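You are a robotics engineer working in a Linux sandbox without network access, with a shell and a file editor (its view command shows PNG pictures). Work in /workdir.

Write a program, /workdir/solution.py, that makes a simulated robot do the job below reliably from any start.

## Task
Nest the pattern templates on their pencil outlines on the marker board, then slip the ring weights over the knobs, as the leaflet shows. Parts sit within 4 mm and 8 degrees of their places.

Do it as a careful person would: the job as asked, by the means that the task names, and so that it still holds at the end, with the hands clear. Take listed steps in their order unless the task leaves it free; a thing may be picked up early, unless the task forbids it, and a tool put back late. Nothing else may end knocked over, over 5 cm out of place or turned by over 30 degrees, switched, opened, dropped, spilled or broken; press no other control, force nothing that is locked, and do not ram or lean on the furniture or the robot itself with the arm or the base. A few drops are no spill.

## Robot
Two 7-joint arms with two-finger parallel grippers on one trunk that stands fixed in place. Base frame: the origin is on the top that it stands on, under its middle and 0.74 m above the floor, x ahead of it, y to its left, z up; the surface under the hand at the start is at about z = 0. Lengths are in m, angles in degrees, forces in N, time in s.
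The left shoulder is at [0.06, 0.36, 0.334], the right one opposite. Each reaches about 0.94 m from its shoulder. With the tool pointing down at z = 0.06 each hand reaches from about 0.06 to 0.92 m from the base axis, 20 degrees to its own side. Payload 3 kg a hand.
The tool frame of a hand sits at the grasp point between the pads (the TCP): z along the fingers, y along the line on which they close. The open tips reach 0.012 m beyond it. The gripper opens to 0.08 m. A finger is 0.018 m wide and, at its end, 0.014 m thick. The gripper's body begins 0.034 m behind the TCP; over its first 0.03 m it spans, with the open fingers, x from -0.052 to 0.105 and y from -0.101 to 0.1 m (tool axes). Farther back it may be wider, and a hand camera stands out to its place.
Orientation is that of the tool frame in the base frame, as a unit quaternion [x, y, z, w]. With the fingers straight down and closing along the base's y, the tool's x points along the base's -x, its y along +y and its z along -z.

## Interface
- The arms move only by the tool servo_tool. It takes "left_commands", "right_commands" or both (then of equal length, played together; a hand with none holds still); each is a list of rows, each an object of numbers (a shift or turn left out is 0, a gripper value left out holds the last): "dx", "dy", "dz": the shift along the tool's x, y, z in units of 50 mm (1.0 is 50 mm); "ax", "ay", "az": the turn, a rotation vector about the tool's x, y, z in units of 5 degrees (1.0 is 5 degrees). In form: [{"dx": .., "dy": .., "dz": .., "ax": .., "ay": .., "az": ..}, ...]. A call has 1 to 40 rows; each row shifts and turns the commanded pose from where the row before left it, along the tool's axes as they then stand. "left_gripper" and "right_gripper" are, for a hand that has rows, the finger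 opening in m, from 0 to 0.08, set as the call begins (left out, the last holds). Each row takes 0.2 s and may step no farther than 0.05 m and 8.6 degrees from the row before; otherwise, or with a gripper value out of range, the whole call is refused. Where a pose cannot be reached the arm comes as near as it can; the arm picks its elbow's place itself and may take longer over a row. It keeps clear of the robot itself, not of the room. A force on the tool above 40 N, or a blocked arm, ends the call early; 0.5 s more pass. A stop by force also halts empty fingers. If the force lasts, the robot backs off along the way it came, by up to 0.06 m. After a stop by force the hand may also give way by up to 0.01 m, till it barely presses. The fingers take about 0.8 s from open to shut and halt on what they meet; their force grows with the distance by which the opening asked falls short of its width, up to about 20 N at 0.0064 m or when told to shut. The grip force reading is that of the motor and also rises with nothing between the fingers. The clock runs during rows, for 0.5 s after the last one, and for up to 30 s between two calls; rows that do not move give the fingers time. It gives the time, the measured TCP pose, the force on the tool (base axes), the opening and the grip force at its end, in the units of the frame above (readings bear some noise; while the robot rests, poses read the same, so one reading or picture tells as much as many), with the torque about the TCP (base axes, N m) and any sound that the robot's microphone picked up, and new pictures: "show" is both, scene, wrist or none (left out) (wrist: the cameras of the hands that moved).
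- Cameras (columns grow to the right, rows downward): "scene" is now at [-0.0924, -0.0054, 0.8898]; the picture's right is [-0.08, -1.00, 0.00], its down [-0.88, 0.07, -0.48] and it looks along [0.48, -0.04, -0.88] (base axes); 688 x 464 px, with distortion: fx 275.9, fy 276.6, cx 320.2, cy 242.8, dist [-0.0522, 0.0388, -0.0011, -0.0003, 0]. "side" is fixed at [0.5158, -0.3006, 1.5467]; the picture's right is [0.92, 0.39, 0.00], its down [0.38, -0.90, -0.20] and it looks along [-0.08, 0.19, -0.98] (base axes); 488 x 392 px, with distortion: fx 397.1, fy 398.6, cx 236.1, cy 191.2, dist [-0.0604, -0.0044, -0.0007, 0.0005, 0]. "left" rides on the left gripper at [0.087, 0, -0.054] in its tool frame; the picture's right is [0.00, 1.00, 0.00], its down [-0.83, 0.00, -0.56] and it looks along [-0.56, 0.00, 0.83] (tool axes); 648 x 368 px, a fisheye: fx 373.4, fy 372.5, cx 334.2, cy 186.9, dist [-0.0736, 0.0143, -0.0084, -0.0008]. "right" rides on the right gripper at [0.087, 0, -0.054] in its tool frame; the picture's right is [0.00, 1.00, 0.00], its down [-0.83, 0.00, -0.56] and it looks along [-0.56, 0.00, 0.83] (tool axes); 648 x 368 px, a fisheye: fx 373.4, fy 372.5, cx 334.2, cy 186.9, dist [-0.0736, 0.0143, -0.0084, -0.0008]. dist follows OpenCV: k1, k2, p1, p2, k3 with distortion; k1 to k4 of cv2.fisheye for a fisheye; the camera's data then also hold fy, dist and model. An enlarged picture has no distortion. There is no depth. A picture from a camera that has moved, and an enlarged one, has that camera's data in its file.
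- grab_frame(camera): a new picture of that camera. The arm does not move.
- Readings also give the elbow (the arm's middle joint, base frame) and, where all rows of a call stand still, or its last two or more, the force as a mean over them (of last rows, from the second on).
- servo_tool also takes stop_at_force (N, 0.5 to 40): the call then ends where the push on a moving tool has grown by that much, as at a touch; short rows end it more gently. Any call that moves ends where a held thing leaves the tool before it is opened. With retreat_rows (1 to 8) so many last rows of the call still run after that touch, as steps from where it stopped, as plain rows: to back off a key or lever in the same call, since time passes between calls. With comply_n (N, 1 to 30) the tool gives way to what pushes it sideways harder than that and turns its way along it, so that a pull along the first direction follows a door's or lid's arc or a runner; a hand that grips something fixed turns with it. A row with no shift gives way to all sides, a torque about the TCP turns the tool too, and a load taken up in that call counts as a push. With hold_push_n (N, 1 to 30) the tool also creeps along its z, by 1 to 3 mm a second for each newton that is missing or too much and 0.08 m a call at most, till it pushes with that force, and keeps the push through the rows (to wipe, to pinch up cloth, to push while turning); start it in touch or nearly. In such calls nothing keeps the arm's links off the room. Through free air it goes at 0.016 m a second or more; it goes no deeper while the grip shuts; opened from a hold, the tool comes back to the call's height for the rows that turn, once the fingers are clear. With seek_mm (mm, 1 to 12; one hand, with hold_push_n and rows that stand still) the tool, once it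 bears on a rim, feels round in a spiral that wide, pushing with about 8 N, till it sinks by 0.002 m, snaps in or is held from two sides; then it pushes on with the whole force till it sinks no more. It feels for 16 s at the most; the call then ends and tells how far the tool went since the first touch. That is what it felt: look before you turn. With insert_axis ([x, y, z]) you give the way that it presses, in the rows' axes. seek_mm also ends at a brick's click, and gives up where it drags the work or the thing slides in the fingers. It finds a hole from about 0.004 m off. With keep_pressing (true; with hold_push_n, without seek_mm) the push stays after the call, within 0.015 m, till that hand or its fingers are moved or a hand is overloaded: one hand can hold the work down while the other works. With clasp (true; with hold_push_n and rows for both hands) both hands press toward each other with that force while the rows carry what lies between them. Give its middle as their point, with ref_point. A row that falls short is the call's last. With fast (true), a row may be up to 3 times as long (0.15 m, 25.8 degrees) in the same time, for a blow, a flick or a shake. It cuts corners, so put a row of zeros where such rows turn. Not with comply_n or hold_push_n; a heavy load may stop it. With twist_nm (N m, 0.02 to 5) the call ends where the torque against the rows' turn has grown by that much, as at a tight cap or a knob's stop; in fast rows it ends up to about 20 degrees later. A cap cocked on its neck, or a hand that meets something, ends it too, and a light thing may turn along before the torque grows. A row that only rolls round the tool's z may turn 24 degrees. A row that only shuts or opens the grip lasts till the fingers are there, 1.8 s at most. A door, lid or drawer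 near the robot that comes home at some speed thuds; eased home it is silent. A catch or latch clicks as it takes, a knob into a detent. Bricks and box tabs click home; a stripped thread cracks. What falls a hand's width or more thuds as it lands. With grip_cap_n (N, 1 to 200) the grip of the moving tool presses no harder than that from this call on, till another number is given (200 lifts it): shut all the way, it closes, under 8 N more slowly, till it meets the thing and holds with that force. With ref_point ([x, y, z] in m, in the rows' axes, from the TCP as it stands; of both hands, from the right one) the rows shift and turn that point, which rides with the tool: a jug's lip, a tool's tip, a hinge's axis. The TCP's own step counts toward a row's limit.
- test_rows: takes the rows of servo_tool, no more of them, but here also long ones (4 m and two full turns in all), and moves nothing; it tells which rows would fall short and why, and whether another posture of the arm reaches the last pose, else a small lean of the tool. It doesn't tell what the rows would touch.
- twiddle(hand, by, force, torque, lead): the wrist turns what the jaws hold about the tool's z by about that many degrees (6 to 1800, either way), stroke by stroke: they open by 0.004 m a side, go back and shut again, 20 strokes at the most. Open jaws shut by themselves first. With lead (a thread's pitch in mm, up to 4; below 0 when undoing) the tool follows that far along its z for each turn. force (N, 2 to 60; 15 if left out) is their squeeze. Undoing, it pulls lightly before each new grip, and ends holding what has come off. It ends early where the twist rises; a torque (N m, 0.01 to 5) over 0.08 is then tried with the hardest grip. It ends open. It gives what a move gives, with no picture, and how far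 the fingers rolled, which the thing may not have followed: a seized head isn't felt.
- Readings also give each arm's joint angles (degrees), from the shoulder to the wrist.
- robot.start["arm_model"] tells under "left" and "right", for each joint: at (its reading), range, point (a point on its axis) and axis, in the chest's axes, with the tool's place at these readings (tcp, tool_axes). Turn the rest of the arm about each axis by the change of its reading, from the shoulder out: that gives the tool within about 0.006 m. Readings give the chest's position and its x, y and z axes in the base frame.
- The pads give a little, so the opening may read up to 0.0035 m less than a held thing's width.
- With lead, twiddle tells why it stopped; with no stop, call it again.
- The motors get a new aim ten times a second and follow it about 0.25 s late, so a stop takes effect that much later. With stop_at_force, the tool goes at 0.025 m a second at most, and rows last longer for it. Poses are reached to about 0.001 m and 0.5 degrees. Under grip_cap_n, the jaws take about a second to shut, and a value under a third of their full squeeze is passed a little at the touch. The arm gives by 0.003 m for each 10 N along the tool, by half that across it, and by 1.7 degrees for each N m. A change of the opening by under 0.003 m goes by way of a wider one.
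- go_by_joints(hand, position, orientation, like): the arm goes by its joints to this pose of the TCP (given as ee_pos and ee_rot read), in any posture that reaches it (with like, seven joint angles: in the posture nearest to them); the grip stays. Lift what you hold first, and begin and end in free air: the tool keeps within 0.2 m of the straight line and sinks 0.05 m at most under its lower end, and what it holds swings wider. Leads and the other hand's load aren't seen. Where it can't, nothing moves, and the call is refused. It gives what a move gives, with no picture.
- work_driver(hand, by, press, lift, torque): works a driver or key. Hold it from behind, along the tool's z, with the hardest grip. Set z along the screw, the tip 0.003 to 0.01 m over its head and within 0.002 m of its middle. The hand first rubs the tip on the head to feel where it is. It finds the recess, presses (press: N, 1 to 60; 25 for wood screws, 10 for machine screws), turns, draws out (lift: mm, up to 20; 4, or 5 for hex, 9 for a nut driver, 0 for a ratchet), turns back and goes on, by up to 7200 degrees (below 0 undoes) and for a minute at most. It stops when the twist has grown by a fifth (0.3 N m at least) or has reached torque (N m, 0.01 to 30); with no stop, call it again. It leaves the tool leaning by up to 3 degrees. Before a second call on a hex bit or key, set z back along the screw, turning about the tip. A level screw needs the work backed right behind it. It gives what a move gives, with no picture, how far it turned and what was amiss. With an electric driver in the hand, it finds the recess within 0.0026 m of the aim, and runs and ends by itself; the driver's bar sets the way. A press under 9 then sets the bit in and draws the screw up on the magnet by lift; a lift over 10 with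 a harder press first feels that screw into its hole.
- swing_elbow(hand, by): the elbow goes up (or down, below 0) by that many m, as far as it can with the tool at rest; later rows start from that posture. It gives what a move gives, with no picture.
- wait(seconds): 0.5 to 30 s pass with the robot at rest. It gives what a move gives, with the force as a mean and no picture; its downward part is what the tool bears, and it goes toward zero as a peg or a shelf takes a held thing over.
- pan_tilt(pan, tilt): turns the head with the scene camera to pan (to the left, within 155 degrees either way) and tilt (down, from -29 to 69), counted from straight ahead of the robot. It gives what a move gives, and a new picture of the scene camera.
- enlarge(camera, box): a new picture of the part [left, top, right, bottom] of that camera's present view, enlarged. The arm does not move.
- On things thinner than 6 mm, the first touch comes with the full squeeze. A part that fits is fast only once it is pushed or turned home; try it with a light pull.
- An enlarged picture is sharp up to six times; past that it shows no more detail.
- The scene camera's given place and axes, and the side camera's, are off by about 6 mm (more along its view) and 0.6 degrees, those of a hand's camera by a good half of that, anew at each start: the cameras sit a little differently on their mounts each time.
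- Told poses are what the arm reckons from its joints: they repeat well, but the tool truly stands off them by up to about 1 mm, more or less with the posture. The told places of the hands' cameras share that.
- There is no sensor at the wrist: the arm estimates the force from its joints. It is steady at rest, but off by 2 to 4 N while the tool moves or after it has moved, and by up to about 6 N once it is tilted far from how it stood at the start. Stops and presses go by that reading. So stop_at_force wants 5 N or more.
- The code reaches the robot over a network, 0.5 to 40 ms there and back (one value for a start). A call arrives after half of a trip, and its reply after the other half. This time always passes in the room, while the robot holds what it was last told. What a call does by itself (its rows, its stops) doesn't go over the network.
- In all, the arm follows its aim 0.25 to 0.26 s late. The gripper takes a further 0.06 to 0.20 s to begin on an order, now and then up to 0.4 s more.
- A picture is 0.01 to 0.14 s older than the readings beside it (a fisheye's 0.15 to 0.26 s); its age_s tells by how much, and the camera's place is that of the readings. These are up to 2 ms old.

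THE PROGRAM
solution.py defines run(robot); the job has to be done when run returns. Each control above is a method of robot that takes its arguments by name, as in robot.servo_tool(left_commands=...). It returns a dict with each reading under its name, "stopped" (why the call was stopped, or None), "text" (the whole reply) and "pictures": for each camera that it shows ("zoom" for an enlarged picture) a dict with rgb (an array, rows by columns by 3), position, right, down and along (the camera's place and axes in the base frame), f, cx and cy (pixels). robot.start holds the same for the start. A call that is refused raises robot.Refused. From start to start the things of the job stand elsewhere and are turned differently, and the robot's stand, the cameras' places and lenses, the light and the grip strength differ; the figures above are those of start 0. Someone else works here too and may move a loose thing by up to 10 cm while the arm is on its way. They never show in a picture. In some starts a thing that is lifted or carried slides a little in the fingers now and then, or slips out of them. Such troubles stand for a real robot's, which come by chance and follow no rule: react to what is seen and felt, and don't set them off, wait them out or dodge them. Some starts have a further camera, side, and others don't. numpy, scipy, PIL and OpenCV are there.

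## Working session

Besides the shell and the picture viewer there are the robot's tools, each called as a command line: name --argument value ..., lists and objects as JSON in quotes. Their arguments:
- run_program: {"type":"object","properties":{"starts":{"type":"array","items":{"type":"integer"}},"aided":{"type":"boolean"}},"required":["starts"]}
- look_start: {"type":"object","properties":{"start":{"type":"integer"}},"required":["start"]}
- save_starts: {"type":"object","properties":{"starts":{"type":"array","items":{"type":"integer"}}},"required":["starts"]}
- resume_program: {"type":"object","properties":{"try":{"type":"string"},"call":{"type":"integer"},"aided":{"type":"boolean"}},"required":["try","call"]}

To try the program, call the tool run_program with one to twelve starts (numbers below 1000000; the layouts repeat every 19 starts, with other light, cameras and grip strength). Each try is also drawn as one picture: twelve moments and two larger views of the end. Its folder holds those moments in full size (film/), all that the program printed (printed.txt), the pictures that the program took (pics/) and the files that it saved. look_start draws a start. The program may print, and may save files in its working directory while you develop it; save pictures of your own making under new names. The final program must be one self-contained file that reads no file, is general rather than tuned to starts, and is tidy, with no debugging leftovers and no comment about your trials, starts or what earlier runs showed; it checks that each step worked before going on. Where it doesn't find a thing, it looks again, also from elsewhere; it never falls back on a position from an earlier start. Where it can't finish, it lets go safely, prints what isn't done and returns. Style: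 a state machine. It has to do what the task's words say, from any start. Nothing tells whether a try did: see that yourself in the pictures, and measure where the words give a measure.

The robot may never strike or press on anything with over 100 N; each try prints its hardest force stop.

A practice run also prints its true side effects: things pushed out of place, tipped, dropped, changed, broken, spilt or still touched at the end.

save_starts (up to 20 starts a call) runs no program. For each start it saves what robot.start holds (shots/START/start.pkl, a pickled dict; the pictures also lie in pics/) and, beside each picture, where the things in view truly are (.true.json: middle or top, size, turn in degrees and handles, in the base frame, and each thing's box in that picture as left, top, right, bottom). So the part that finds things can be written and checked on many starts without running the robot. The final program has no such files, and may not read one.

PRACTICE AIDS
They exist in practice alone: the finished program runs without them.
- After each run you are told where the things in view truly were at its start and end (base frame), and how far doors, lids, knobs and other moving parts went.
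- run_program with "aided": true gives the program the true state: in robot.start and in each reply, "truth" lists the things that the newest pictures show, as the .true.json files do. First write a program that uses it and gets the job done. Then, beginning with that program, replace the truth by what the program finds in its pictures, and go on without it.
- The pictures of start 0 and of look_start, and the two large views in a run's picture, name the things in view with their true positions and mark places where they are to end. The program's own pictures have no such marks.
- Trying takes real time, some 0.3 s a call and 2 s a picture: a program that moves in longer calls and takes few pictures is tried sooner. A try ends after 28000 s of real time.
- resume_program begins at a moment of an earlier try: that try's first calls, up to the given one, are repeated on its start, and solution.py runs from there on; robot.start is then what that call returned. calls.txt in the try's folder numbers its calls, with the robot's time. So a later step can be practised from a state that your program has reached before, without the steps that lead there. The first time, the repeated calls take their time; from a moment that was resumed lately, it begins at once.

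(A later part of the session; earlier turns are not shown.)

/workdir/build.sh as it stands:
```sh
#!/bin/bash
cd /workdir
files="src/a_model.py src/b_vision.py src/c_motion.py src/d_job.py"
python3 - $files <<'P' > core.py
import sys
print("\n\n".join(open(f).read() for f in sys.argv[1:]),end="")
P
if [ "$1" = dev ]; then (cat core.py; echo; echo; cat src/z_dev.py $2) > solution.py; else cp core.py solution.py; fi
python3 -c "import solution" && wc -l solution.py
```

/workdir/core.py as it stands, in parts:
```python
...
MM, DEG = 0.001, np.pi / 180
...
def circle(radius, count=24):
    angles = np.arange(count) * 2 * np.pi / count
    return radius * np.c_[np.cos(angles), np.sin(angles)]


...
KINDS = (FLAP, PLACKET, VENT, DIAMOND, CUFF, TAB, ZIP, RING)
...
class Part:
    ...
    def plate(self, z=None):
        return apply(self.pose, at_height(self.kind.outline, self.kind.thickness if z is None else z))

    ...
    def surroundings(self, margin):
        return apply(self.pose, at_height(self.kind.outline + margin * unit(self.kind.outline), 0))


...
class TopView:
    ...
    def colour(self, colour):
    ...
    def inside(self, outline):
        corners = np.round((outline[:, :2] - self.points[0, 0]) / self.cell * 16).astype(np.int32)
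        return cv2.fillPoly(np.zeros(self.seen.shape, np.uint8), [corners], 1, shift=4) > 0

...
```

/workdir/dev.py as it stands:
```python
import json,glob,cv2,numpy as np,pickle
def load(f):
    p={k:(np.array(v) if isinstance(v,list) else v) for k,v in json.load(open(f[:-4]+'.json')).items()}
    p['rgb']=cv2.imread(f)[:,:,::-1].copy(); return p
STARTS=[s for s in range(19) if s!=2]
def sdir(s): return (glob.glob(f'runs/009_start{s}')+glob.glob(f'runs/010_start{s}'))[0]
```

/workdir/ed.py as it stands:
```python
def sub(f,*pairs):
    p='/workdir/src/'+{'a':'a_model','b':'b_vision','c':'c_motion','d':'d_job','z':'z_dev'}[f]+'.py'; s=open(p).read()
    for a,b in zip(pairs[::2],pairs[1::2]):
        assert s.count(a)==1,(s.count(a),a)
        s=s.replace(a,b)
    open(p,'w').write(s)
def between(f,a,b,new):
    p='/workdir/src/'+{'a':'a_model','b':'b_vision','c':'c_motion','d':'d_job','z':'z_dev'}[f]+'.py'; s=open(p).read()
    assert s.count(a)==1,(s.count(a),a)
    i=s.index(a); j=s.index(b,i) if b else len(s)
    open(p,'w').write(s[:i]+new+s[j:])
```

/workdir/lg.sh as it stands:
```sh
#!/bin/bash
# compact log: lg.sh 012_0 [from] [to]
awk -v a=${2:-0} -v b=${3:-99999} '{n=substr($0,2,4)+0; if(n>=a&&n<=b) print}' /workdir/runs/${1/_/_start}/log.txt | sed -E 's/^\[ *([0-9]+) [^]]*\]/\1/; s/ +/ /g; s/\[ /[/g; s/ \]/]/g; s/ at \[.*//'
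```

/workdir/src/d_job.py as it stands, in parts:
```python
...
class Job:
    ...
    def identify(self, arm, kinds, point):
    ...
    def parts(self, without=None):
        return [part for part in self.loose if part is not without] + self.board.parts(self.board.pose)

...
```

```bash
cd /workdir && cat tblob.py vc.py; ls runs | tail -40; sed -n 140,152p src/b_vision.py
```

```text
from vc import *
R=Run(sys.argv[1]); ims=[]
for n,(name,k,r) in enumerate(R.ok,1):
    if name=='enlarge' and k['box'][3]-k['box'][1]>100 and n>44 and len(ims)<6:
        c=dict([c for c in R.cases if R.ok[c['n']-1][1]['camera']==k['camera']][-1]); last=R.ok[n-2][2]; c.update(n=n,at=last[k['camera']+'_ee_pos'],w=last[k['camera']+'_gripper_width'])
        v=R.view(c); top=TopView([v],(.38,c['at'][1]),.4,.0025,flat_pose(0,0,.008))
        px=v.project(at_height(top.points,.008)).astype(np.float32)
        ims+=[cv2.remap(v.rgb[:,:,::-1].copy(),px,None,1),(np.dstack([top.colour(x) for x in('blue','tan','orange')])*255).astype(np.uint8),(np.dstack([top.colour('black')]*3)*255).astype(np.uint8)]
montage(ims,3,450)
# vision cases: load & draw
import sys,pickle,glob,os
import core
from core import *
from dev import load
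np.set_printoptions(precision=2,suppress=True,linewidth=170)
KN={k.name:k for k in KINDS}
def p6(T): return np.r_[T[:3,3]*1000,np.degrees(Rotation.from_matrix(T[:3,:3]).as_euler('ZYX'))[::-1]]
def rel(a,b): return p6(np.linalg.solve(a,b))
def P(x): return Part(KN[x[0]],x[1])
_B=Board()
class Run:
    def __init__(s,d):
        s.d=d if os.path.exists(d) else 'runs/'+d.replace('_','_start'); s.start,s.rec,s.cases=pickle.load(open(s.d+'/rec.pkl','rb'))
        s.ok=[r for r in s.rec if not isinstance(r[2],str)]
        ns=[i+1 for i,r in enumerate(s.ok) if r[0]=='enlarge']
        s.files=dict(zip(ns,sorted(glob.glob(s.d+'/pics/*_zoom.png'),key=lambda f:int(os.path.basename(f).split('_')[0]))))
    def pic(s,n): return load(s.files[n])
    def view(s,c):
        side=s.ok[c['n']-1][1]['camera']
        cam=Camera(s.start['pictures'][side]); cam.mount,cam.stretch,cam.tint,cam.calibrated=c['mount'],c['stretch'],c['tint'],c['cal']
        p=s.pic(c['n']); v=View(p,cam,c['at'],c['w']); v.rgb=p['rgb']; v.side=side; return v
LAST={}
_tr=core.track
def _track(view,pose,sight,spreads,reaches):
    def s2(p,r):
        LAST['s']=x=sight(p,r); return x
    return _tr(view,pose,s2,spreads,reaches)
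core.track=_track
def draw(v,pose,im=None,S=2,outl=None):
    if im is None: im=cv2.resize(v.rgb[:,:,::-1],None,fx=S,fy=S,interpolation=cv2.INTER_CUBIC); m=cv2.resize(v.clear,None,fx=S,fy=S); cv2.drawContours(im,cv2.findContours(m,cv2.RETR_LIST,1)[0],-1,(255,0,255),1)
    s=LAST['s']; e=s.errors(v,pose)
    for u,x in zip((v.project(apply(pose,s.points))+.5)*S-.5,e):
        cv2.circle(im,tuple(np.round(u*16).astype(int)),28,(0,255,0) if abs(x)<max(.0006,1.2*v.pixel_size) else (0,0,255),-1,cv2.LINE_AA,4)
    if outl is not None: cv2.polylines(im,[np.round(((v.project(outl)+.5)*S-.5)*16).astype(np.int32)],True,(255,255,0),1,cv2.LINE_AA,4)
    return im
def redo(R,c,v=None):
    v=v or R.view(c); a=c['args']
    if c['what']=='board':
        for sl,x in zip(_B.slots,a[4]): sl.seat=x
        return v,*_B.track(v,a[0],a[1],a[2],[P(x) for x in a[3]])
    if c['what']=='seek':
        p,s=seek_part(v,P(a[0]),a[1],[P(x) for x in a[2]]); track_part(v,Part(KN[a[0][0]],p),GRIPPED,FINE[-1:]); return v,p,s
    if c['what']=='part': return v,*track_part(v,P(a[0]),a[1],a[2],[P(x) for x in a[3]])
def montage(ims,cols,w,out='/tmp/a.png'):
    ims=[cv2.resize(i,(w,w),interpolation=cv2.INTER_AREA) for i in ims]
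    while len(ims)%cols: ims.append(ims[0]*0)
    cv2.imwrite(out,np.vstack([np.hstack(ims[i:i+cols]) for i in range(0,len(ims),cols)]))
if __name__=='__main__':
    ims=[]
    for a in sys.argv[1:]:
        if '_' in a: R=Run(a); continue
        n=int(a); im=None; best={}
        for c in R.cases:
            if c['n']==n and c['what']!='rec':
                key=(c['args'][0][0],tuple(np.round(c['args'][0][1][:2,3],2)) if c['state']=='INSPECT' else 0) if c['what']!='board' else 0
                if key not in best or c['args'][-1]>best[key]['args'][-1]: best[key]=c
        for c in best.values():
            v,p,sup=redo(R,c); print(n,c['what'],round(sup,2),len(LAST['s'].points),LAST['s'].sought,p6(p))
            im=draw(v,p,im,outl=Part(KN[c['args'][0][0]],p).plate() if c['what']!='board' else None)
        if im is None: im=cv2.resize(R.pic(n)['rgb'][:,:,::-1],None,fx=2,fy=2)
        cv2.putText(im,f'{R.d[5:]} {n}',(5,40),0,1.2,(0,0,255),2); ims.append(im)
    k=len(ims); cols=1 if k==1 else 2 if k<=4 else 3 if k<=9 else 4
    montage(ims,cols,{1:800,2:600,3:480,4:400}[cols])
002_start0
003_start0
004_start14
005_start14
006_start14
007_start14
008_start0
009_start0
009_start1
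009_start10
009_start11
009_start12
009_start3
009_start4
009_start5
009_start6
009_start7
009_start8
009_start9
010_start13
010_start14
010_start15
010_start16
010_start17
010_start18
011_start0
012_start0
012_start1
013_start1
013_start3
013_start7
014_start1
                mat = np.median(brightness[seen & (likeness("green", layers) > 0.9)])
                like = like * ramp(brightness - mat, 0.25, 0.5)
            maps.append(like * seen)
        return np.max(maps, 0).astype(np.float32)

    def inside(self, outline):
        corners = np.round((outline[:, :2] - self.points[0, 0]) / self.cell * 16).astype(np.int32)
        return cv2.fillPoly(np.zeros(self.seen.shape, np.uint8), [corners], 1, shift=4) > 0

    def disc(self, diameter):
        return cv2.getStructuringElement(cv2.MORPH_ELLIPSE, (round(diameter / self.cell) | 1,) * 2)

    def blobs(self, mask, least_width):
```

```bash
cd /workdir && python3 - <<'E'
from ed import *
between('d','        for colour, least_width in (("blue"','    def identify','''        for colour, size in (("blue", 0.03), ("tan", 0.045), ("orange", 0.02), ("black", 0.04)):
            kinds, like = [kind for kind in KINDS if kind.colour == colour], top.colour(colour) > 0.5
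            for part in [part for part in self.loose if part.kind in kinds]:
                shown = like[top.inside(part.plate()) & top.seen & area]
                if len(shown) > 50 and shown.mean() < 0.5:
                    self.loose.remove(part)
            unknown, disc = like & area, top.disc(size)
            for _ in range(12):
                for part in self.parts():
                    if part.kind in kinds:
                        unknown &= ~top.inside(part.surroundings(4 * MM))
                share = cv2.filter2D(unknown.astype(np.float32), -1, disc / disc.sum())
                if share.max() < 0.5:
                    break
                point = top.points[np.unravel_index(np.argmax(cv2.GaussianBlur(share, (0, 0), 3) * (share >= 0.5)), share.shape)]
                unknown &= ~top.inside(point + circle(0.025))
                self.identify(arm, kinds, point)

''')
E
cat /tmp/quick.py; ./build.sh dev /tmp/quick.py
```

```text
MOST_SETBACKS_IN_A_ROW = 3
1678 solution.py
```

run_program --starts '[1,3,7,8]'

```text
start 1: the program ran to its end; ended at 811 s after 553 calls; force stops 0; side effects: none; picture: runs/015_start1/film.png
truly, at the start (base frame, m): marker board middle [0.355, -0.09, 0.007], turned -90.0 degrees; pocket flap template middle [0.275, 0.322, 0.021], turned -90.0 degrees; pocket flap template middle [0.194, 0.155, 0.015], turned 89.0 degrees; diamond gusset template middle [0.167, -0.208, 0.015], turned 9.0 degrees; vent gusset template middle [0.135, -0.605, 0.015], turned -70.0 degrees; vent gusset template middle [0.555, -0.496, 0.015], turned 27.0 degrees; pocket flap template middle [0.393, 0.357, 0.021], turned -175.0 degrees; pocket flap template middle [0.362, 0.168, 0.021], turned -90.0 degrees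; cuff template middle [0.368, -0.372, 0.021], turned -90.0 degrees; zip guard template middle [0.358, -0.522, 0.021], turned -170.0 degrees; placket template middle [0.457, -0.368, 0.021], turned -90.0 degrees; sleeve tab template middle [0.457, -0.522, 0.021], turned -90.0 degrees; ring weight middle [0.435, 0.207, 0.013], turned -159.0 degrees; ring weight middle [0.521, 0.212, 0.007], turned 158.0 degrees; ring weight middle [0.641, 0.276, 0.007], turned -58.0 degrees; ring weight middle [0.287, 0.211, 0.013], turned -117.0 degrees
truly, at the end (base frame, m): marker board middle [0.355, -0.09, 0.007], turned -90.0 degrees; pocket flap template middle [0.335, -0.159, 0.024], turned -90.0 degrees; pocket flap template middle [0.274, -0.022, 0.024], turned 90.0 degrees; diamond gusset template middle [0.303, -0.09, 0.024], turned 0.0 degrees; vent gusset template middle [0.304, -0.212, 0.024], turned -90.0 degrees; vent gusset template middle [0.302, 0.033, 0.024], turned 89.0 degrees; pocket flap template middle [0.273, -0.158, 0.024], turned 90.0 degrees; pocket flap template middle [0.334, -0.022, 0.024], turned -90.0 degrees; cuff template middle [0.395, -0.044, 0.024], turned -90.0 degrees; zip guard template middle [0.396, -0.181, 0.024], turned -90.0 degrees; placket template middle [0.448, -0.039, 0.024], turned -90.0 degrees; sleeve tab template middle [0.448, -0.168, 0.024], turned -90.0 degrees; ring weight middle [0.274, -0.022, 0.02], turned 171.0 degrees; ring weight middle [0.521, 0.212, 0.007], turned 158.0 degrees; ring weight middle [0.273, -0.158, 0.02], turned -99.0 degrees; ring weight middle [0.287, 0.211, 0.013], turned -117.0 degrees
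SET_DOWN: the vent gusset has shifted in the fingers
APPROACH: the vent gusset is not where it was
SET_DOWN: the ring weight has shifted in the fingers
SET_DOWN: the ring weight has shifted in the fingers
SET_DOWN: the ring weight has shifted in the fingers
SET_DOWN: the ring weight has shifted in the fingers
Not done: ring weight (step 7), ring weight (step 7), ring weight (step 7), ring weight (step 7)

start 3: the program ran to its end; ended at 637 s after 435 calls; force stops 0; side effects: none; picture: runs/015_start3/film.png
truly, at the start (base frame, m): marker board middle [0.343, -0.092, 0.007], turned -91.0 degrees; pocket flap template middle [0.275, 0.322, 0.021], turned -90.0 degrees; pocket flap template middle [0.275, 0.168, 0.021], turned 90.0 degrees; diamond gusset template middle [0.263, -0.395, 0.021], turned 50.0 degrees; vent gusset template middle [0.424, -0.561, 0.021], turned -67.0 degrees; vent gusset template middle [0.323, -0.519, 0.021], turned -155.0 degrees; pocket flap template middle [0.362, 0.322, 0.021], turned 90.0 degrees; pocket flap template middle [0.362, 0.168, 0.021], turned -90.0 degrees; cuff template middle [0.368, -0.372, 0.021], turned -90.0 degrees; zip guard template middle [0.314, -0.646, 0.015], turned -169.0 degrees; placket template middle [0.457, -0.368, 0.021], turned -90.0 degrees; sleeve tab template middle [0.654, -0.442, 0.015], turned 122.0 degrees; ring weight middle [0.414, 0.471, 0.007], turned 131.0 degrees; ring weight middle [0.111, 0.216, 0.007], turned -18.0 degrees; ring weight middle [0.438, 0.15, 0.013], turned 124.0 degrees; ring weight middle [0.557, 0.177, 0.007], turned -152.0 degrees
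truly, at the end (base frame, m): marker board middle [0.343, -0.092, 0.007], turned -91.0 degrees; pocket flap template middle [0.321, -0.16, 0.024], turned -90.0 degrees; pocket flap template middle [0.261, -0.022, 0.024], turned 89.0 degrees; diamond gusset template middle [0.291, -0.091, 0.024], turned 89.0 degrees; vent gusset template middle [0.292, 0.032, 0.024], turned 90.0 degrees; vent gusset template middle [0.29, -0.213, 0.024], turned -91.0 degrees; pocket flap template middle [0.323, -0.023, 0.024], turned -91.0 degrees; pocket flap template middle [0.26, -0.159, 0.024], turned 89.0 degrees; cuff template middle [0.384, -0.046, 0.024], turned -91.0 degrees; zip guard template middle [0.382, -0.183, 0.024], turned -90.0 degrees; placket template middle [0.436, -0.042, 0.024], turned -91.0 degrees; sleeve tab template middle [0.434, -0.17, 0.024], turned -91.0 degrees; ring weight middle [0.414, 0.471, 0.007], turned 131.0 degrees; ring weight middle [0.111, 0.216, 0.007], turned -18.0 degrees; ring weight middle [0.262, -0.023, 0.02], turned 113.0 degrees; ring weight middle [0.584, 0.212, 0.007], turned -138.0 degrees
SET_DOWN: the sleeve tab does not go into its place
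SET_DOWN: the ring weight has shifted in the fingers
GRASP: the left arm did not finish its move (stopped in row 7 (left hand): the held thing left the tool; the commanded pose is now the measured one)
SURVEY: the marker board is not in view
SURVEY: the marker board is not in view
Not done: ring weight (step 7), ring weight (step 7), ring weight (step 7), ring weight (step 7)

start 7: the program ran to its end; ended at 197 s after 148 calls; force stops 0; side effects: none; picture: runs/015_start7/film.png
truly, at the start (base frame, m): marker board middle [0.337, 0.166, 0.007], turned -92.0 degrees; pocket flap template middle [0.225, 0.572, 0.021], turned -90.0 degrees; pocket flap template middle [0.087, 0.54, 0.015], turned -87.0 degrees; diamond gusset template middle [0.11, -0.066, 0.015], turned 143.0 degrees; vent gusset template middle [0.198, -0.181, 0.021], turned -50.0 degrees; vent gusset template middle [0.525, -0.376, 0.015], turned 111.0 degrees; pocket flap template middle [0.312, 0.572, 0.021], turned 90.0 degrees; pocket flap template middle [0.388, 0.449, 0.021], turned 89.0 degrees; cuff template middle [0.318, -0.122, 0.021], turned -90.0 degrees; zip guard template middle [0.314, -0.297, 0.021], turned 176.0 degrees; placket template middle [0.407, -0.118, 0.021], turned -90.0 degrees; sleeve tab template middle [0.407, -0.272, 0.021], turned -90.0 degrees; ring weight middle [0.574, 0.575, 0.007], turned -25.0 degrees; ring weight middle [0.361, 0.721, 0.007], turned -140.0 degrees; ring weight middle [0.232, 0.4, 0.013], turned 130.0 degrees; ring weight middle [0.508, 0.464, 0.007], turned 169.0 degrees
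truly, at the end (base frame, m): marker board middle [0.337, 0.166, 0.007], turned -92.0 degrees; pocket flap template middle [0.225, 0.572, 0.021], turned -90.0 degrees; pocket flap template middle [0.087, 0.54, 0.015], turned -87.0 degrees; diamond gusset template middle [0.11, -0.066, 0.015], turned 143.0 degrees; vent gusset template middle [0.198, -0.181, 0.021], turned -50.0 degrees; vent gusset template middle [0.525, -0.376, 0.015], turned 111.0 degrees; pocket flap template middle [0.312, 0.572, 0.021], turned 90.0 degrees; pocket flap template middle [0.388, 0.449, 0.021], turned 89.0 degrees; cuff template middle [0.318, -0.122, 0.021], turned -90.0 degrees; zip guard template middle [0.314, -0.297, 0.021], turned 176.0 degrees; placket template middle [0.407, -0.118, 0.021], turned -90.0 degrees; sleeve tab template middle [0.407, -0.272, 0.021], turned -90.0 degrees; ring weight middle [0.574, 0.575, 0.007], turned -25.0 degrees; ring weight middle [0.361, 0.721, 0.007], turned -140.0 degrees; ring weight middle [0.232, 0.4, 0.013], turned 130.0 degrees; ring weight middle [0.508, 0.464, 0.007], turned 169.0 degrees
CHOOSE: no grip for the pocket flap is clear
CHOOSE: no grip for the pocket flap is clear
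CHOOSE: no grip for the pocket flap is clear
CHOOSE: no grip for the pocket flap is clear
Not done: pocket flap (step 2), pocket flap (step 2), vent gusset (step 3), vent gusset (step 3), diamond gusset (step 3), pocket flap (step 4), pocket flap (step 4), zip guard (step 5), cuff (step 5), sleeve tab (step 6), placket (step 6), ring weight (step 7), ring weight (step 7), ring weight (step 7), ring weight (step 7), ring weight (step 7)

start 8: the program ran to its end; ended at 312 s after 227 calls; force stops 0; side effects: none; picture: runs/015_start8/film.png
truly, at the start (base frame, m): marker board middle [0.361, -0.087, 0.007], turned -89.0 degrees; pocket flap template middle [0.275, 0.322, 0.021], turned -90.0 degrees; pocket flap template middle [0.336, 0.146, 0.021], turned 34.0 degrees; diamond gusset template middle [0.175, -0.197, 0.015], turned 177.0 degrees; vent gusset template middle [0.372, -0.651, 0.015], turned -11.0 degrees; vent gusset template middle [0.211, -0.591, 0.015], turned -134.0 degrees; pocket flap template middle [0.362, 0.322, 0.021], turned 90.0 degrees; pocket flap template middle [0.179, 0.002, 0.015], turned 89.0 degrees; cuff template middle [0.368, -0.372, 0.021], turned -90.0 degrees; zip guard template middle [0.558, -0.413, 0.015], turned 85.0 degrees; placket template middle [0.457, -0.368, 0.021], turned -90.0 degrees; sleeve tab template middle [0.571, -0.559, 0.015], turned 79.0 degrees; ring weight middle [0.165, 0.219, 0.007], turned -34.0 degrees; ring weight middle [0.605, 0.413, 0.007], turned -13.0 degrees; ring weight middle [0.513, 0.442, 0.007], turned 92.0 degrees; ring weight middle [0.462, 0.182, 0.013], turned 60.0 degrees
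truly, at the end (base frame, m): marker board middle [0.361, -0.087, 0.007], turned -89.0 degrees; pocket flap template middle [0.275, 0.322, 0.021], turned -90.0 degrees; pocket flap template middle [0.277, -0.02, 0.024], turned 92.0 degrees; diamond gusset template middle [0.309, -0.087, 0.024], turned -176.0 degrees; vent gusset template middle [0.307, 0.035, 0.024], turned 93.0 degrees; vent gusset template middle [0.313, -0.21, 0.024], turned -88.0 degrees; pocket flap template middle [0.362, 0.322, 0.021], turned 90.0 degrees; pocket flap template middle [0.281, -0.156, 0.024], turned 91.0 degrees; cuff template middle [0.368, -0.372, 0.021], turned -90.0 degrees; zip guard template middle [0.558, -0.413, 0.015], turned 85.0 degrees; placket template middle [0.457, -0.368, 0.021], turned -90.0 degrees; sleeve tab template middle [0.571, -0.559, 0.015], turned 79.0 degrees; ring weight middle [0.165, 0.219, 0.007], turned -34.0 degrees; ring weight middle [0.605, 0.413, 0.007], turned -13.0 degrees; ring weight middle [0.513, 0.442, 0.007], turned 92.0 degrees; ring weight middle [0.462, 0.182, 0.013], turned 60.0 degrees
RELEASE: the diamond gusset does not sit in its place
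SURVEY: the board's outlines are not clear
SURVEY: the board's outlines are not clear
SURVEY: the board's outlines are not clear
Not done: diamond gusset (step 3), pocket flap (step 4), pocket flap (step 4), zip guard (step 5), cuff (step 5), sleeve tab (step 6), placket (step 6), ring weight (step 7), ring weight (step 7), ring weight (step 7), ring weight (step 7), ring weight (step 7)
```

```bash
cd /workdir; cat > lq.sh <<'E'
#!/bin/bash
/workdir/lg.sh "$@" | grep -v "recognise\|^[0-9]* [A-Z_]*$\| go \| board v"
E
chmod +x lq.sh; ./lq.sh 015_1 90 | grep -v "measure.*NONE\| SEAT" | cut -c1-170 | head -230; tail -1 runs/015_start1/log.txt | cut -c1-40
```

```text
95 load v95 sup 0.95 d [0.02 -0.04 -0.11] [0. -0. -0.07]
95 LOAD vs goal [0.83 -1.23 44.85] [-0.52 0.09 0.38] misfit 2.10 w 13.1 F -0.3
96 servo_tool stopped in row 14 (right hand): the force on the tool changed by as much as was asked; the commanded pose now lies on the row's line, as far along as the to
98 load v98 sup 1.00 d [-0. 0.16 -0.09] [0.01 -0.01 -0.22]
98 LOAD vs goal [0.35 -3.45 0.63] [0.34 -0.01 -0.61] misfit 4.21 w 13.1 F 0.3
100 servo_tool stopped in row 8 (right hand): the force on the tool changed by as much as was asked; the commanded pose now lies on the row's line, as far along as the to
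102 load v102 sup 1.00 d [-0.08 0.33 -0.06] [-0.03 0.01 -0.04]
102 LOAD vs goal [-0.49 0.96 0.53] [0.32 -0.4 0.19] misfit 1.32 w 13.1 F 0.0
104 servo_tool stopped in row 7 (right hand): the force on the tool changed by as much as was asked; the commanded pose now lies on the row's line, as far along as the to
106 load v106 sup 1.00 d [0.13 -0.26 -0.] [0. -0.04 -0.63]
106 LOAD vs goal [0.46 -1.36 0.54] [-0.37 0.24 -0.56] misfit 2.16 w 13.1 F 0.6
108 servo_tool stopped in row 7 (right hand): the force on the tool changed by as much as was asked; the commanded pose now lies on the row's line, as far along as the to
110 load v110 sup 1.00 d [0.05 0.22 -0.02] [-0.01 -0.04 0.01]
110 LOAD vs goal [-0.05 1.12 0.43] [-0.02 0.14 -0.54] misfit 1.77 w 13.1 F 0.4
112 servo_tool stopped in row 7 (right hand): the force on the tool changed by as much as was asked; the commanded pose now lies on the row's line, as far along as the to
114 load v114 sup 1.00 d [0.01 -0.21 -0.01] [0. 0.01 0.02]
114 LOAD vs goal [0.19 -0.3 0.35] [0. -0.25 0.51] misfit 0.93 w 13.1 F -0.4
118 PLAN pocket flap left cost 0.95 lean 12 from [393.37 357.21 6.] to [270.9 -157.86] slot [12. 5. -11. 160. -0. 27. -4.]
125 measure v125 pocket flap [1.0, 0.53] d [0.38 -0.45 -0.] [-0. -0. -0.09]
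131 load v131 sup 0.98 d [-0.35 -0. -0.04] [-0.01 0.03 -0.08]
131 LOAD vs goal [0.21 2.38 44.3] [-0.15 0.05 0.05] misfit 2.49 w 13.1 F -1.5
134 load v134 sup 1.00 d [-0.02 -0.07 0.01] [-0.02 -0.01 0.19]
134 LOAD vs goal [0.21 -0.18 0.49] [-0.01 -0.05 0.07] misfit 0.34 w 13.1 F 4.2
138 PLAN vent gusset right cost 0.44 lean 12 from [559.36 -495.04 0.] to [305.06 36.9] slot [-14. 25. -1. 124. -0. 42. -1.]
145 measure v145 vent gusset [0.95, 0.0] d [0.44 1.79 0.] [0. 0. 0.03]
152 load v152 sup 0.95 d [-0.05 0.04 -0.01] [0. 0. -0.05]
152 LOAD vs goal [-1.47 -2.72 44.71] [0.18 -0.12 -0.14] misfit 3.05 w 9.2 F 0.2
155 load v155 sup 0.95 d [0.02 -0.03 0.] [-0. 0. 0.16]
155 LOAD vs goal [0.23 -1.23 0.69] [-0.06 -0.18 0.29] misfit 1.34 w 9.2 F 7.8
157 servo_tool stopped in row 7 (right hand): the force on the tool changed by as much as was asked; the commanded pose now lies on the row's line, as far along as the to
159 load v159 sup 0.94 d [0.45 -0.39 0.04] [-0.01 -0.01 0.1]
159 LOAD vs goal [0.81 1.03 0.87] [0.11 -0.11 0.46] misfit 1.50 w 9.2 F 1.3
161 servo_tool stopped in row 7 (right hand): the force on the tool changed by as much as was asked; the commanded pose now lies on the row's line, as far along as the to
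163 load v163 sup 0.69 d [0.46 -0.39 0.04] [-0.01 -0.01 0.35]
163 PRINT SET_DOWN: the vent gusset has shifted in the fingers
166 arrival [1.22 0.45 0.58] [0. 0. -0.]
169 load v169 sup 0.95 d [-0.41 0.35 -0.04] [0.01 0.01 0.03]
169 LOAD vs goal [-0.53 0.33 53.2] [0.03 -0.14 0.] misfit 0.62 w 9.2 F -0.1
170 servo_tool stopped in row 19 (right hand): the force on the tool changed by as much as was asked; the commanded pose now lies on the row's line, as far along as the t
172 PLAN vent gusset right cost 0.15 lean 12 from [227.38 30.62 13.] to [302.95 37.55] slot [61. 15. 5. 143. 0. 34. 6.]
176 SEEK v176 sup 0.94 d [-0.6 6.86 -5.94] [-20.9 0.55 -18.11]
176 measure v176 vent gusset [0.17, 0.07] d [-0.35 9.44 -2.94] [-20.9 0.55 0.98]
176 PLAN vent gusset left cost 1.19 lean 12 from [217.94 30.27 10.06] to [302.95 37.55] slot [48. 8. 17. 157. -45. 25. 60.]
179 arrival [-0.9 0.9 0.16] [-0.13 0.09 0.09]
183 SEEK v183 sup 0.95 d [2.38 1.55 4.78] [-22.58 3.69 6.29]
183 measure v183 vent gusset [0.58, 0.14] d [-0.5 -1.14 -2.88] [-1.63 3.28 0.22]
189 load v189 sup 0.94 d [-0.16 -0.17 0.01] [-0.01 0. -0.94]
189 LOAD vs goal [0.29 0.6 44.43] [-0.13 -0.18 -0.81] misfit 0.91 w 9.2 F 0.1
192 load v192 sup 0.94 d [0.05 0.04 -0.01] [0. -0. -0.05]
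192 LOAD vs goal [0.26 -1.05 -0.23] [-0.13 -0.06 -0.01] misfit 1.08 w 9.2 F 2.4
196 load v196 sup 0.95 d [0.32 0.28 -0.03] [0. -0.01 -0.25]
196 LOAD vs goal [-0.19 0.31 -0.45] [-0.13 -0.08 -0.24] misfit 0.43 w 9.2 F 2.7
204 PLAN vent gusset right cost 4.25 lean 22 from [136.22 -606.69 0.] to [302.27 -216.38] slot [-86. -3. 17. 170. -37. 30. -23.]
211 SEEK v211 sup -0.01 d [10.79 18.11 10.3] [1.83 -6.26 13.41]
211 PRINT APPROACH: the vent gusset is not where it was
222 board [358.94 -89.12 0.] [0. 0. -90.46] leaflet [526. -105. 0.] [0. 0. 0.] table [746. 528.] 2
226 SEEK v226 sup 0.49 d [3.01 3.18 -0.85] [-15.95 -26.81 12.94]
228 SEEK v228 sup 0.56 d [3.25 -10.7 -0.55] [-26.06 9.28 4.2]
232 SEEK v232 sup 0.47 d [-0.38 -2.47 0.35] [-6.37 2.55 1.17]
234 measure v234 vent gusset [0.94, 0.07] d [0.21 -1.95 -3.] [-0. -0. 2.06]
234 LOOSE 13 ['cuff', 'diam', 'plac', 'pock', 'pock', 'ring', 'ring', 'ring', 'ring', 'ring', 'slee', 'vent', 'zip ']
238 PLAN vent gusset right cost 4.06 lean 32 from [191.21 -546.3 0.] to [302.24 -216.05] slot [-0. -3. -45. 169. -37. 43. -12.]
243 measure v243 vent gusset [0.93, 0.0] d [2.03 -0.39 0.] [0. 0. 0.03]
249 load v249 sup 0.86 d [-0.01 -0.09 0.] [-0. -0. -0.43]
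249 LOAD vs goal [0.04 -1.22 44.04] [-0.05 -0.03 -0.27] misfit 1.28 w 9.0 F -0.9
252 load v252 sup 0.81 d [-0.03 -0.14 0.] [-0. -0. -0.23]
252 LOAD vs goal [0.27 0.19 0.42] [-0.1 0.03 -0.62] misfit 0.56 w 9.0 F 5.7
256 PLAN diamond gusset left cost 1.52 lean 22 from [170.03 -206.65 0.] to [304.47 -89.87] slot [38. 36. 37. 122. 3. 29. 86.]
261 arrival [-0.29 0.36 -0.93] [-0.16 -0.27 -0.01]
263 measure v263 diamond gusset [1.0] d [-2.96 -0.78 -0.] [-0. 0. -0.08]
270 load v270 sup 1.00 d [-0.05 0.04 0.] [0.01 0. -0.77]
270 LOAD vs goal [1.24 -0.02 43.94] [0.16 0.11 -0.52] misfit 1.47 w 13.1 F -1.6
273 load v273 sup 1.00 d [-0.47 -0.05 -0.01] [0. 0.01 -0.31]
273 LOAD vs goal [-0.34 -0.18 0.4] [0.09 0.12 -0.35] misfit 0.54 w 13.1 F 2.9
277 PLAN pocket flap right cost 0.41 lean 12 from [361.06 168.61 6.] to [334.12 -21.52] slot [65. 31. -5. 122. -0. 15. -168.]
284 measure v284 pocket flap [1.0, 0.56] d [0.07 0.67 -0.] [0. 0. -0.09]
290 load v290 sup 0.80 d [0.02 -0.04 -0.02] [0.01 0.01 -0.07]
290 LOAD vs goal [0.5 0.61 44.04] [-0.03 -0.05 0.06] misfit 0.86 w 13.1 F 0.2
293 load v293 sup 1.00 d [-0.23 0.31 -0.06] [0. -0.01 0.21]
293 LOAD vs goal [-0.87 -0.15 0.29] [0.06 0.01 0.28] misfit 1.12 w 13.1 F 5.4
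297 load v297 sup 1.00 d [0.17 -0.23 -0.] [0.01 0.03 -0.05]
297 LOAD vs goal [0.4 0.61 0.24] [0.07 0.04 0.23] misfit 0.97 w 13.1 F 6.3
299 servo_tool stopped in row 7 (right hand): the force on the tool changed by as much as was asked; the commanded pose now lies on the row's line, as far along as the to
301 load v301 sup 0.98 d [-0.05 0.02 -0.03] [0.02 0.02 -0.07]
301 LOAD vs goal [0.21 -0.59 0.33] [-0.01 0.04 -0.36] misfit 1.08 w 13.1 F 1.0
303 servo_tool stopped in row 7 (right hand): the force on the tool changed by as much as was asked; the commanded pose now lies on the row's line, as far along as the to
305 load v305 sup 1.00 d [-0.02 -0.01 -0.01] [0.01 0.02 0.19]
305 LOAD vs goal [0.19 0.4 0.36] [-0.14 0.04 0.17] misfit 0.64 w 13.1 F 1.8
309 PLAN pocket flap left cost 2.67 lean 32 from [275.16 322.99 6.] to [332.25 -157.87] slot [2. -1. 12. 167. -12. 45. -5.]
316 measure v316 pocket flap [1.0, 0.47] d [0.69 -0.4 -0.] [0. -0. 0.08]
322 load v322 sup 1.00 d [0.02 -0.04 -0.06] [0. -0.01 0.06]
322 LOAD vs goal [-0.45 -1.74 44.38] [0.19 -0.09 -0.13] misfit 1.89 w 13.1 F -1.3
325 load v325 sup 1.00 d [-0.01 0. -0.01] [0. 0. 0.02]
325 LOAD vs goal [0.16 0.25 0.27] [0.1 -0.04 -0.1] misfit 0.43 w 13.1 F 3.7
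329 PLAN zip guard right cost 0.73 lean 12 from [358.1 -521.59 6.] to [395.38 -181.03] slot [-31. 5. 3. 159. 0. 28. 1.]
335 measure v335 zip guard [1.0, 0.18] d [-0.09 0.18 -0.] [-0. -0. -0.05]
341 load v341 sup 1.00 d [-0.19 0.16 -0.05] [-0. 0.01 0.08]
341 LOAD vs goal [0.49 -0.41 44.07] [0.12 -0.01 0.02] misfit 0.65 w 13.1 F 2.0
342 servo_tool stopped in row 14 (right hand): the force on the tool changed by as much as was asked; the commanded pose now lies on the row's line, as far along as the t
344 load v344 sup 1.00 d [0.4 -0.47 -0.06] [-0.02 0. 0.1]
344 LOAD vs goal [-0.21 -0.41 0.49] [0.24 -0.04 0.11] misfit 0.54 w 13.1 F 0.3
348 PLAN cuff right cost 1.03 lean 22 from [369.46 -371.82 6.] to [396.8 -43.3] slot [1. 5. -1. 158. -11. 39. -9.]
352 measure v352 cuff [1.0, 0.8] d [-0.09 -1.37 -0.] [-0. -0. -0.08]
358 load v358 sup 0.85 d [0.02 -0.06 -0.07] [-0. -0.01 0.25]
358 LOAD vs goal [0.18 1.54 44.96] [0.1 0.19 0.27] misfit 2.14 w 13.1 F -1.2
361 load v361 sup 0.98 d [0.03 -0.06 -0.15] [-0.04 -0.01 -0.13]
361 LOAD vs goal [-0.48 1. 0.53] [0.01 0.24 0.22] misfit 1.47 w 13.1 F 6.2
363 servo_tool stopped in row 7 (right hand): the force on the tool changed by as much as was asked; the commanded pose now lies on the row's line, as far along as the to
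365 load v365 sup 1.00 d [-0.07 0.07 -0.11] [-0.02 0.03 0.3]
365 LOAD vs goal [0.19 -0.75 0.45] [-0.1 0.08 0.08] misfit 0.89 w 13.1 F 0.4
367 servo_tool stopped in row 7 (right hand): the force on the tool changed by as much as was asked; the commanded pose now lies on the row's line, as far along as the to
369 load v369 sup 0.98 d [0.01 -0.28 -0.04] [0.03 0.06 0.48]
369 LOAD vs goal [0.03 -0.46 0.64] [-0.22 -0.27 0.19] misfit 0.77 w 13.1 F 1.7
371 arrival [0.57 0.13 0.45] [0.22 0.05 0.64]
373 PLAN sleeve tab right cost 0.53 lean 12 from [457. -523.94 6.] to [446.06 -168.76] slot [-21. 15. -1. 142. -0. 35. -2.]
377 measure v377 sleeve tab [0.97, 0.72] d [-1.14 0.28 -0.] [-0. 0. -0.01]
383 load v383 sup 0.75 d [0.02 0.21 -0.01] [-0.03 0.02 -0.32]
383 LOAD vs goal [1.17 -1.44 44.62] [0.28 0.07 -0.44] misfit 2.25 w 13.1 F -0.5
386 load v386 sup 0.98 d [-0.15 -0.22 -0.02] [-0.02 0.03 0.29]
386 LOAD vs goal [0.72 0.61 0.82] [-0.01 0.16 0.47] misfit 1.40 w 13.1 F 4.8
388 servo_tool stopped in row 7 (right hand): the force on the tool changed by as much as was asked; the commanded pose now lies on the row's line, as far along as the to
390 load v390 sup 0.98 d [-0.12 -0.18 0.01] [-0.01 0.02 -0.4]
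390 LOAD vs goal [-1.03 -0.63 0.88] [-0.16 0.21 -0.46] misfit 1.61 w 13.1 F 1.3
392 servo_tool stopped in row 7 (right hand): the force on the tool changed by as much as was asked; the commanded pose now lies on the row's line, as far along as the to
394 load v394 sup 0.98 d [-0.07 0.09 0.01] [-0.02 0.03 -0.01]
394 LOAD vs goal [-0.09 0.2 1.16] [0.22 -0.37 0.2] misfit 0.43 w 13.1 F 0.1
396 arrival [0.82 0.14 -0.03] [0.36 -0.3 0.51]
398 PLAN placket right cost 0.43 lean 12 from [458.42 -368.51 6.] to [448.57 -38.49] slot [-1. 12. -1. 148. -0. 32. -1.]
402 measure v402 placket [1.0, 0.74] d [-1.07 -1.27 -0.] [-0. -0. -0.1]
408 load v408 sup 1.00 d [-0.04 0.05 -0.03] [-0.04 0.02 -0.05]
408 LOAD vs goal [1.14 1.26 44.33] [-0.06 0.3 0.06] misfit 1.80 w 13.3 F -1.0
411 load v411 sup 1.00 d [0.04 -0.28 -0.05] [0.01 -0.02 0.04]
411 LOAD vs goal [1.15 0.16 0.49] [0.05 0.22 0.08] misfit 1.20 w 13.3 F 5.0
413 servo_tool stopped in row 7 (right hand): the force on the tool changed by as much as was asked; the commanded pose now lies on the row's line, as far along as the to
415 load v415 sup 1.00 d [-0.03 0.37 0.01] [-0.01 0.02 -0.12]
415 LOAD vs goal [-1.14 -0.33 0.38] [-0.15 -0.01 -0.05] misfit 1.22 w 13.3 F 1.3
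417 servo_tool stopped in row 7 (right hand): the force on the tool changed by as much as was asked; the commanded pose now lies on the row's line, as far along as the to
419 load v419 sup 1.00 d [-0.05 -0.36 -0.01] [0.02 0.04 0.03]
419 LOAD vs goal [0.02 0.25 0.32] [-0.12 -0.03 -0.06] misfit 0.35 w 13.3 F 1.2
421 arrival [1.12 0.18 0.04] [-0.15 -0.23 0.33]
427 PLAN ring weight left cost 0.30 lean 12 from [434.42 207.02 6.] to [273.44 -20.49] slot [20. 13. 2. 147. 0. 32. 2.]
429 arrival [0.89 -0.6 0.2] [-0.09 0.2 -0.13]
433 measure v433 ring weight [0.9] d [0.82 0.44 -0.] [0. 0. 0.]
439 load v439 sup 0.83 d [0.17 -0.04 -0.] [0.01 0.02 0.]
439 LOAD vs goal [-0.23 0.59 42.63] [0.11 -0.24 0.09] misfit 0.68 w 40.7 F -2.9
442 load v442 sup 0.72 d [0.05 -0. -0.02] [0.01 0.02 0.]
442 LOAD vs goal [0.78 -0.04 -0.27] [0.05 -0.24 0.14] misfit 0.83 w 40.7 F 2.0
446 PLAN ring weight left cost 0.54 lean 0 from [641.27 274.56 -0.] to [272.12 -158.15] slot [8. 31. -0. 119. -0. 31. 18.]
451 measure v451 ring weight [1.0] d [0.08 1.95 -0.] [-0. 0. 0.]
458 load v458 sup 1.00 d [0.05 0.02 -0.] [-0. 0.01 -0.]
458 LOAD vs goal [-0.73 -1.58 43.34] [-0.01 0.19 -0.22] misfit 1.79 w 41.4 F -2.6
461 load v461 sup 0.68 d [-0.32 -0.06 -0.06] [0. 0.01 0.]
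461 PRINT SET_DOWN: the ring weight has shifted in the fingers
466 arrival [-0.04 0.82 -0.7] [-0.1 0.13 -0.13]
468 load v468 sup 0.69 d [-0.11 -0.01 -0.01] [-0. -0. 0.]
468 LOAD vs goal [-0.22 0.72 53.68] [0.1 0.13 0.18] misfit 0.82 w 41.4 F -2.6
469 servo_tool stopped in row 19 (left hand): the force on the tool changed by as much as was asked; the commanded pose now lies on the row's line, as far along as the to
471 arrival [1. -0.1 0.] [0. 0. 0.]
476 PLAN ring weight left cost 0.45 lean 12 from [619.95 237.2 0.] to [273.06 -157.52] slot [14. 28. -1. 130. -0. 11. -177.]
482 measure v482 ring weight [0.94] d [-0.15 -0.28 -0.] [-0. -0. 0.]
487 arrival [-0.13 -1.22 -0.24] [0.27 -0.05 -0.22]
489 load v489 sup 0.57 d [0.34 -0.01 -0.05] [-0. -0.01 0.]
489 PRINT SET_DOWN: the ring weight has shifted in the fingers
495 load v495 sup 0.75 d [0.23 -0.01 -0.03] [-0. -0.01 0.]
495 LOAD vs goal [0.2 0.13 52.87] [0.29 0.01 -0.14] misfit 0.29 w 41.6 F -3.1
496 servo_tool stopped in row 19 (left hand): the force on the tool changed by as much as was asked; the commanded pose now lies on the row's line, as far along as the to
503 PLAN ring weight left cost 0.60 lean 0 from [581.34 237.09 0.] to [272.67 -157.72] slot [13. 25. 0. 130. -0. 25. 13.]
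508 measure v508 ring weight [1.0] d [0.54 0.48 -0.] [0. 0. -0.]
515 load v515 sup 1.00 d [0.11 0.03 0.] [-0. 0.01 -0.]
515 LOAD vs goal [-1.07 -0.55 42.84] [0.02 0.25 -0.11] misfit 1.27 w 41.2 F -2.6
518 load v518 sup 0.68 d [-0.35 -0.06 -0.07] [0. 0. 0.]
518 PRINT SET_DOWN: the ring weight has shifted in the fingers
525 load v525 sup 0.75 d [-0.02 0.01 -0.] [-0. -0. 0.]
525 LOAD vs goal [-0. 0. 53.2] [0.07 -0.12 0.16] misfit 0.06 w 41.2 F -2.1
526 servo_tool stopped in row 19 (left hand): the force on the tool changed by as much as was asked; the commanded pose now lies on the row's line, as far along as the to
530 arrival [0.67 -1.02 0.13] [-0.22 0.14 -0.04]
533 PLAN ring weight left cost 0.52 lean 0 from [590.65 234.61 0.] to [272.66 -157.62] slot [13. 26. 0. 128. -0. 26. -117.]
538 measure v538 ring weight [1.0] d [0.06 -0.42 -0.] [0. -0. -0.]
541 arrival [0.99 0.09 0.2] [0.15 -0.06 -0.]
545 load v545 sup 0.76 d [0.14 0.11 -0.03] [0. -0. -0.]
545 LOAD vs goal [-0.81 0.29 42.96] [0. 0.18 -0.08] misfit 0.87 w 41.2 F -2.2
548 load v548 sup 0.46 d [0.02 0.01 -0.03] [0.01 -0.02 -0.]
548 PRINT SET_DOWN: the ring weight has shifted in the fingers
549 servo_tool stopped in row 4 (left hand): the force on the tool changed by as much as was asked; the commanded pose now lies on the row's line, as far along as the too
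553 PRINT Not done: ring weight (step 7), ring weight (step 7), ring weight (step 7), ring weight (step 7)
[553   811s r 848 c 112] PRINT Not done:
```

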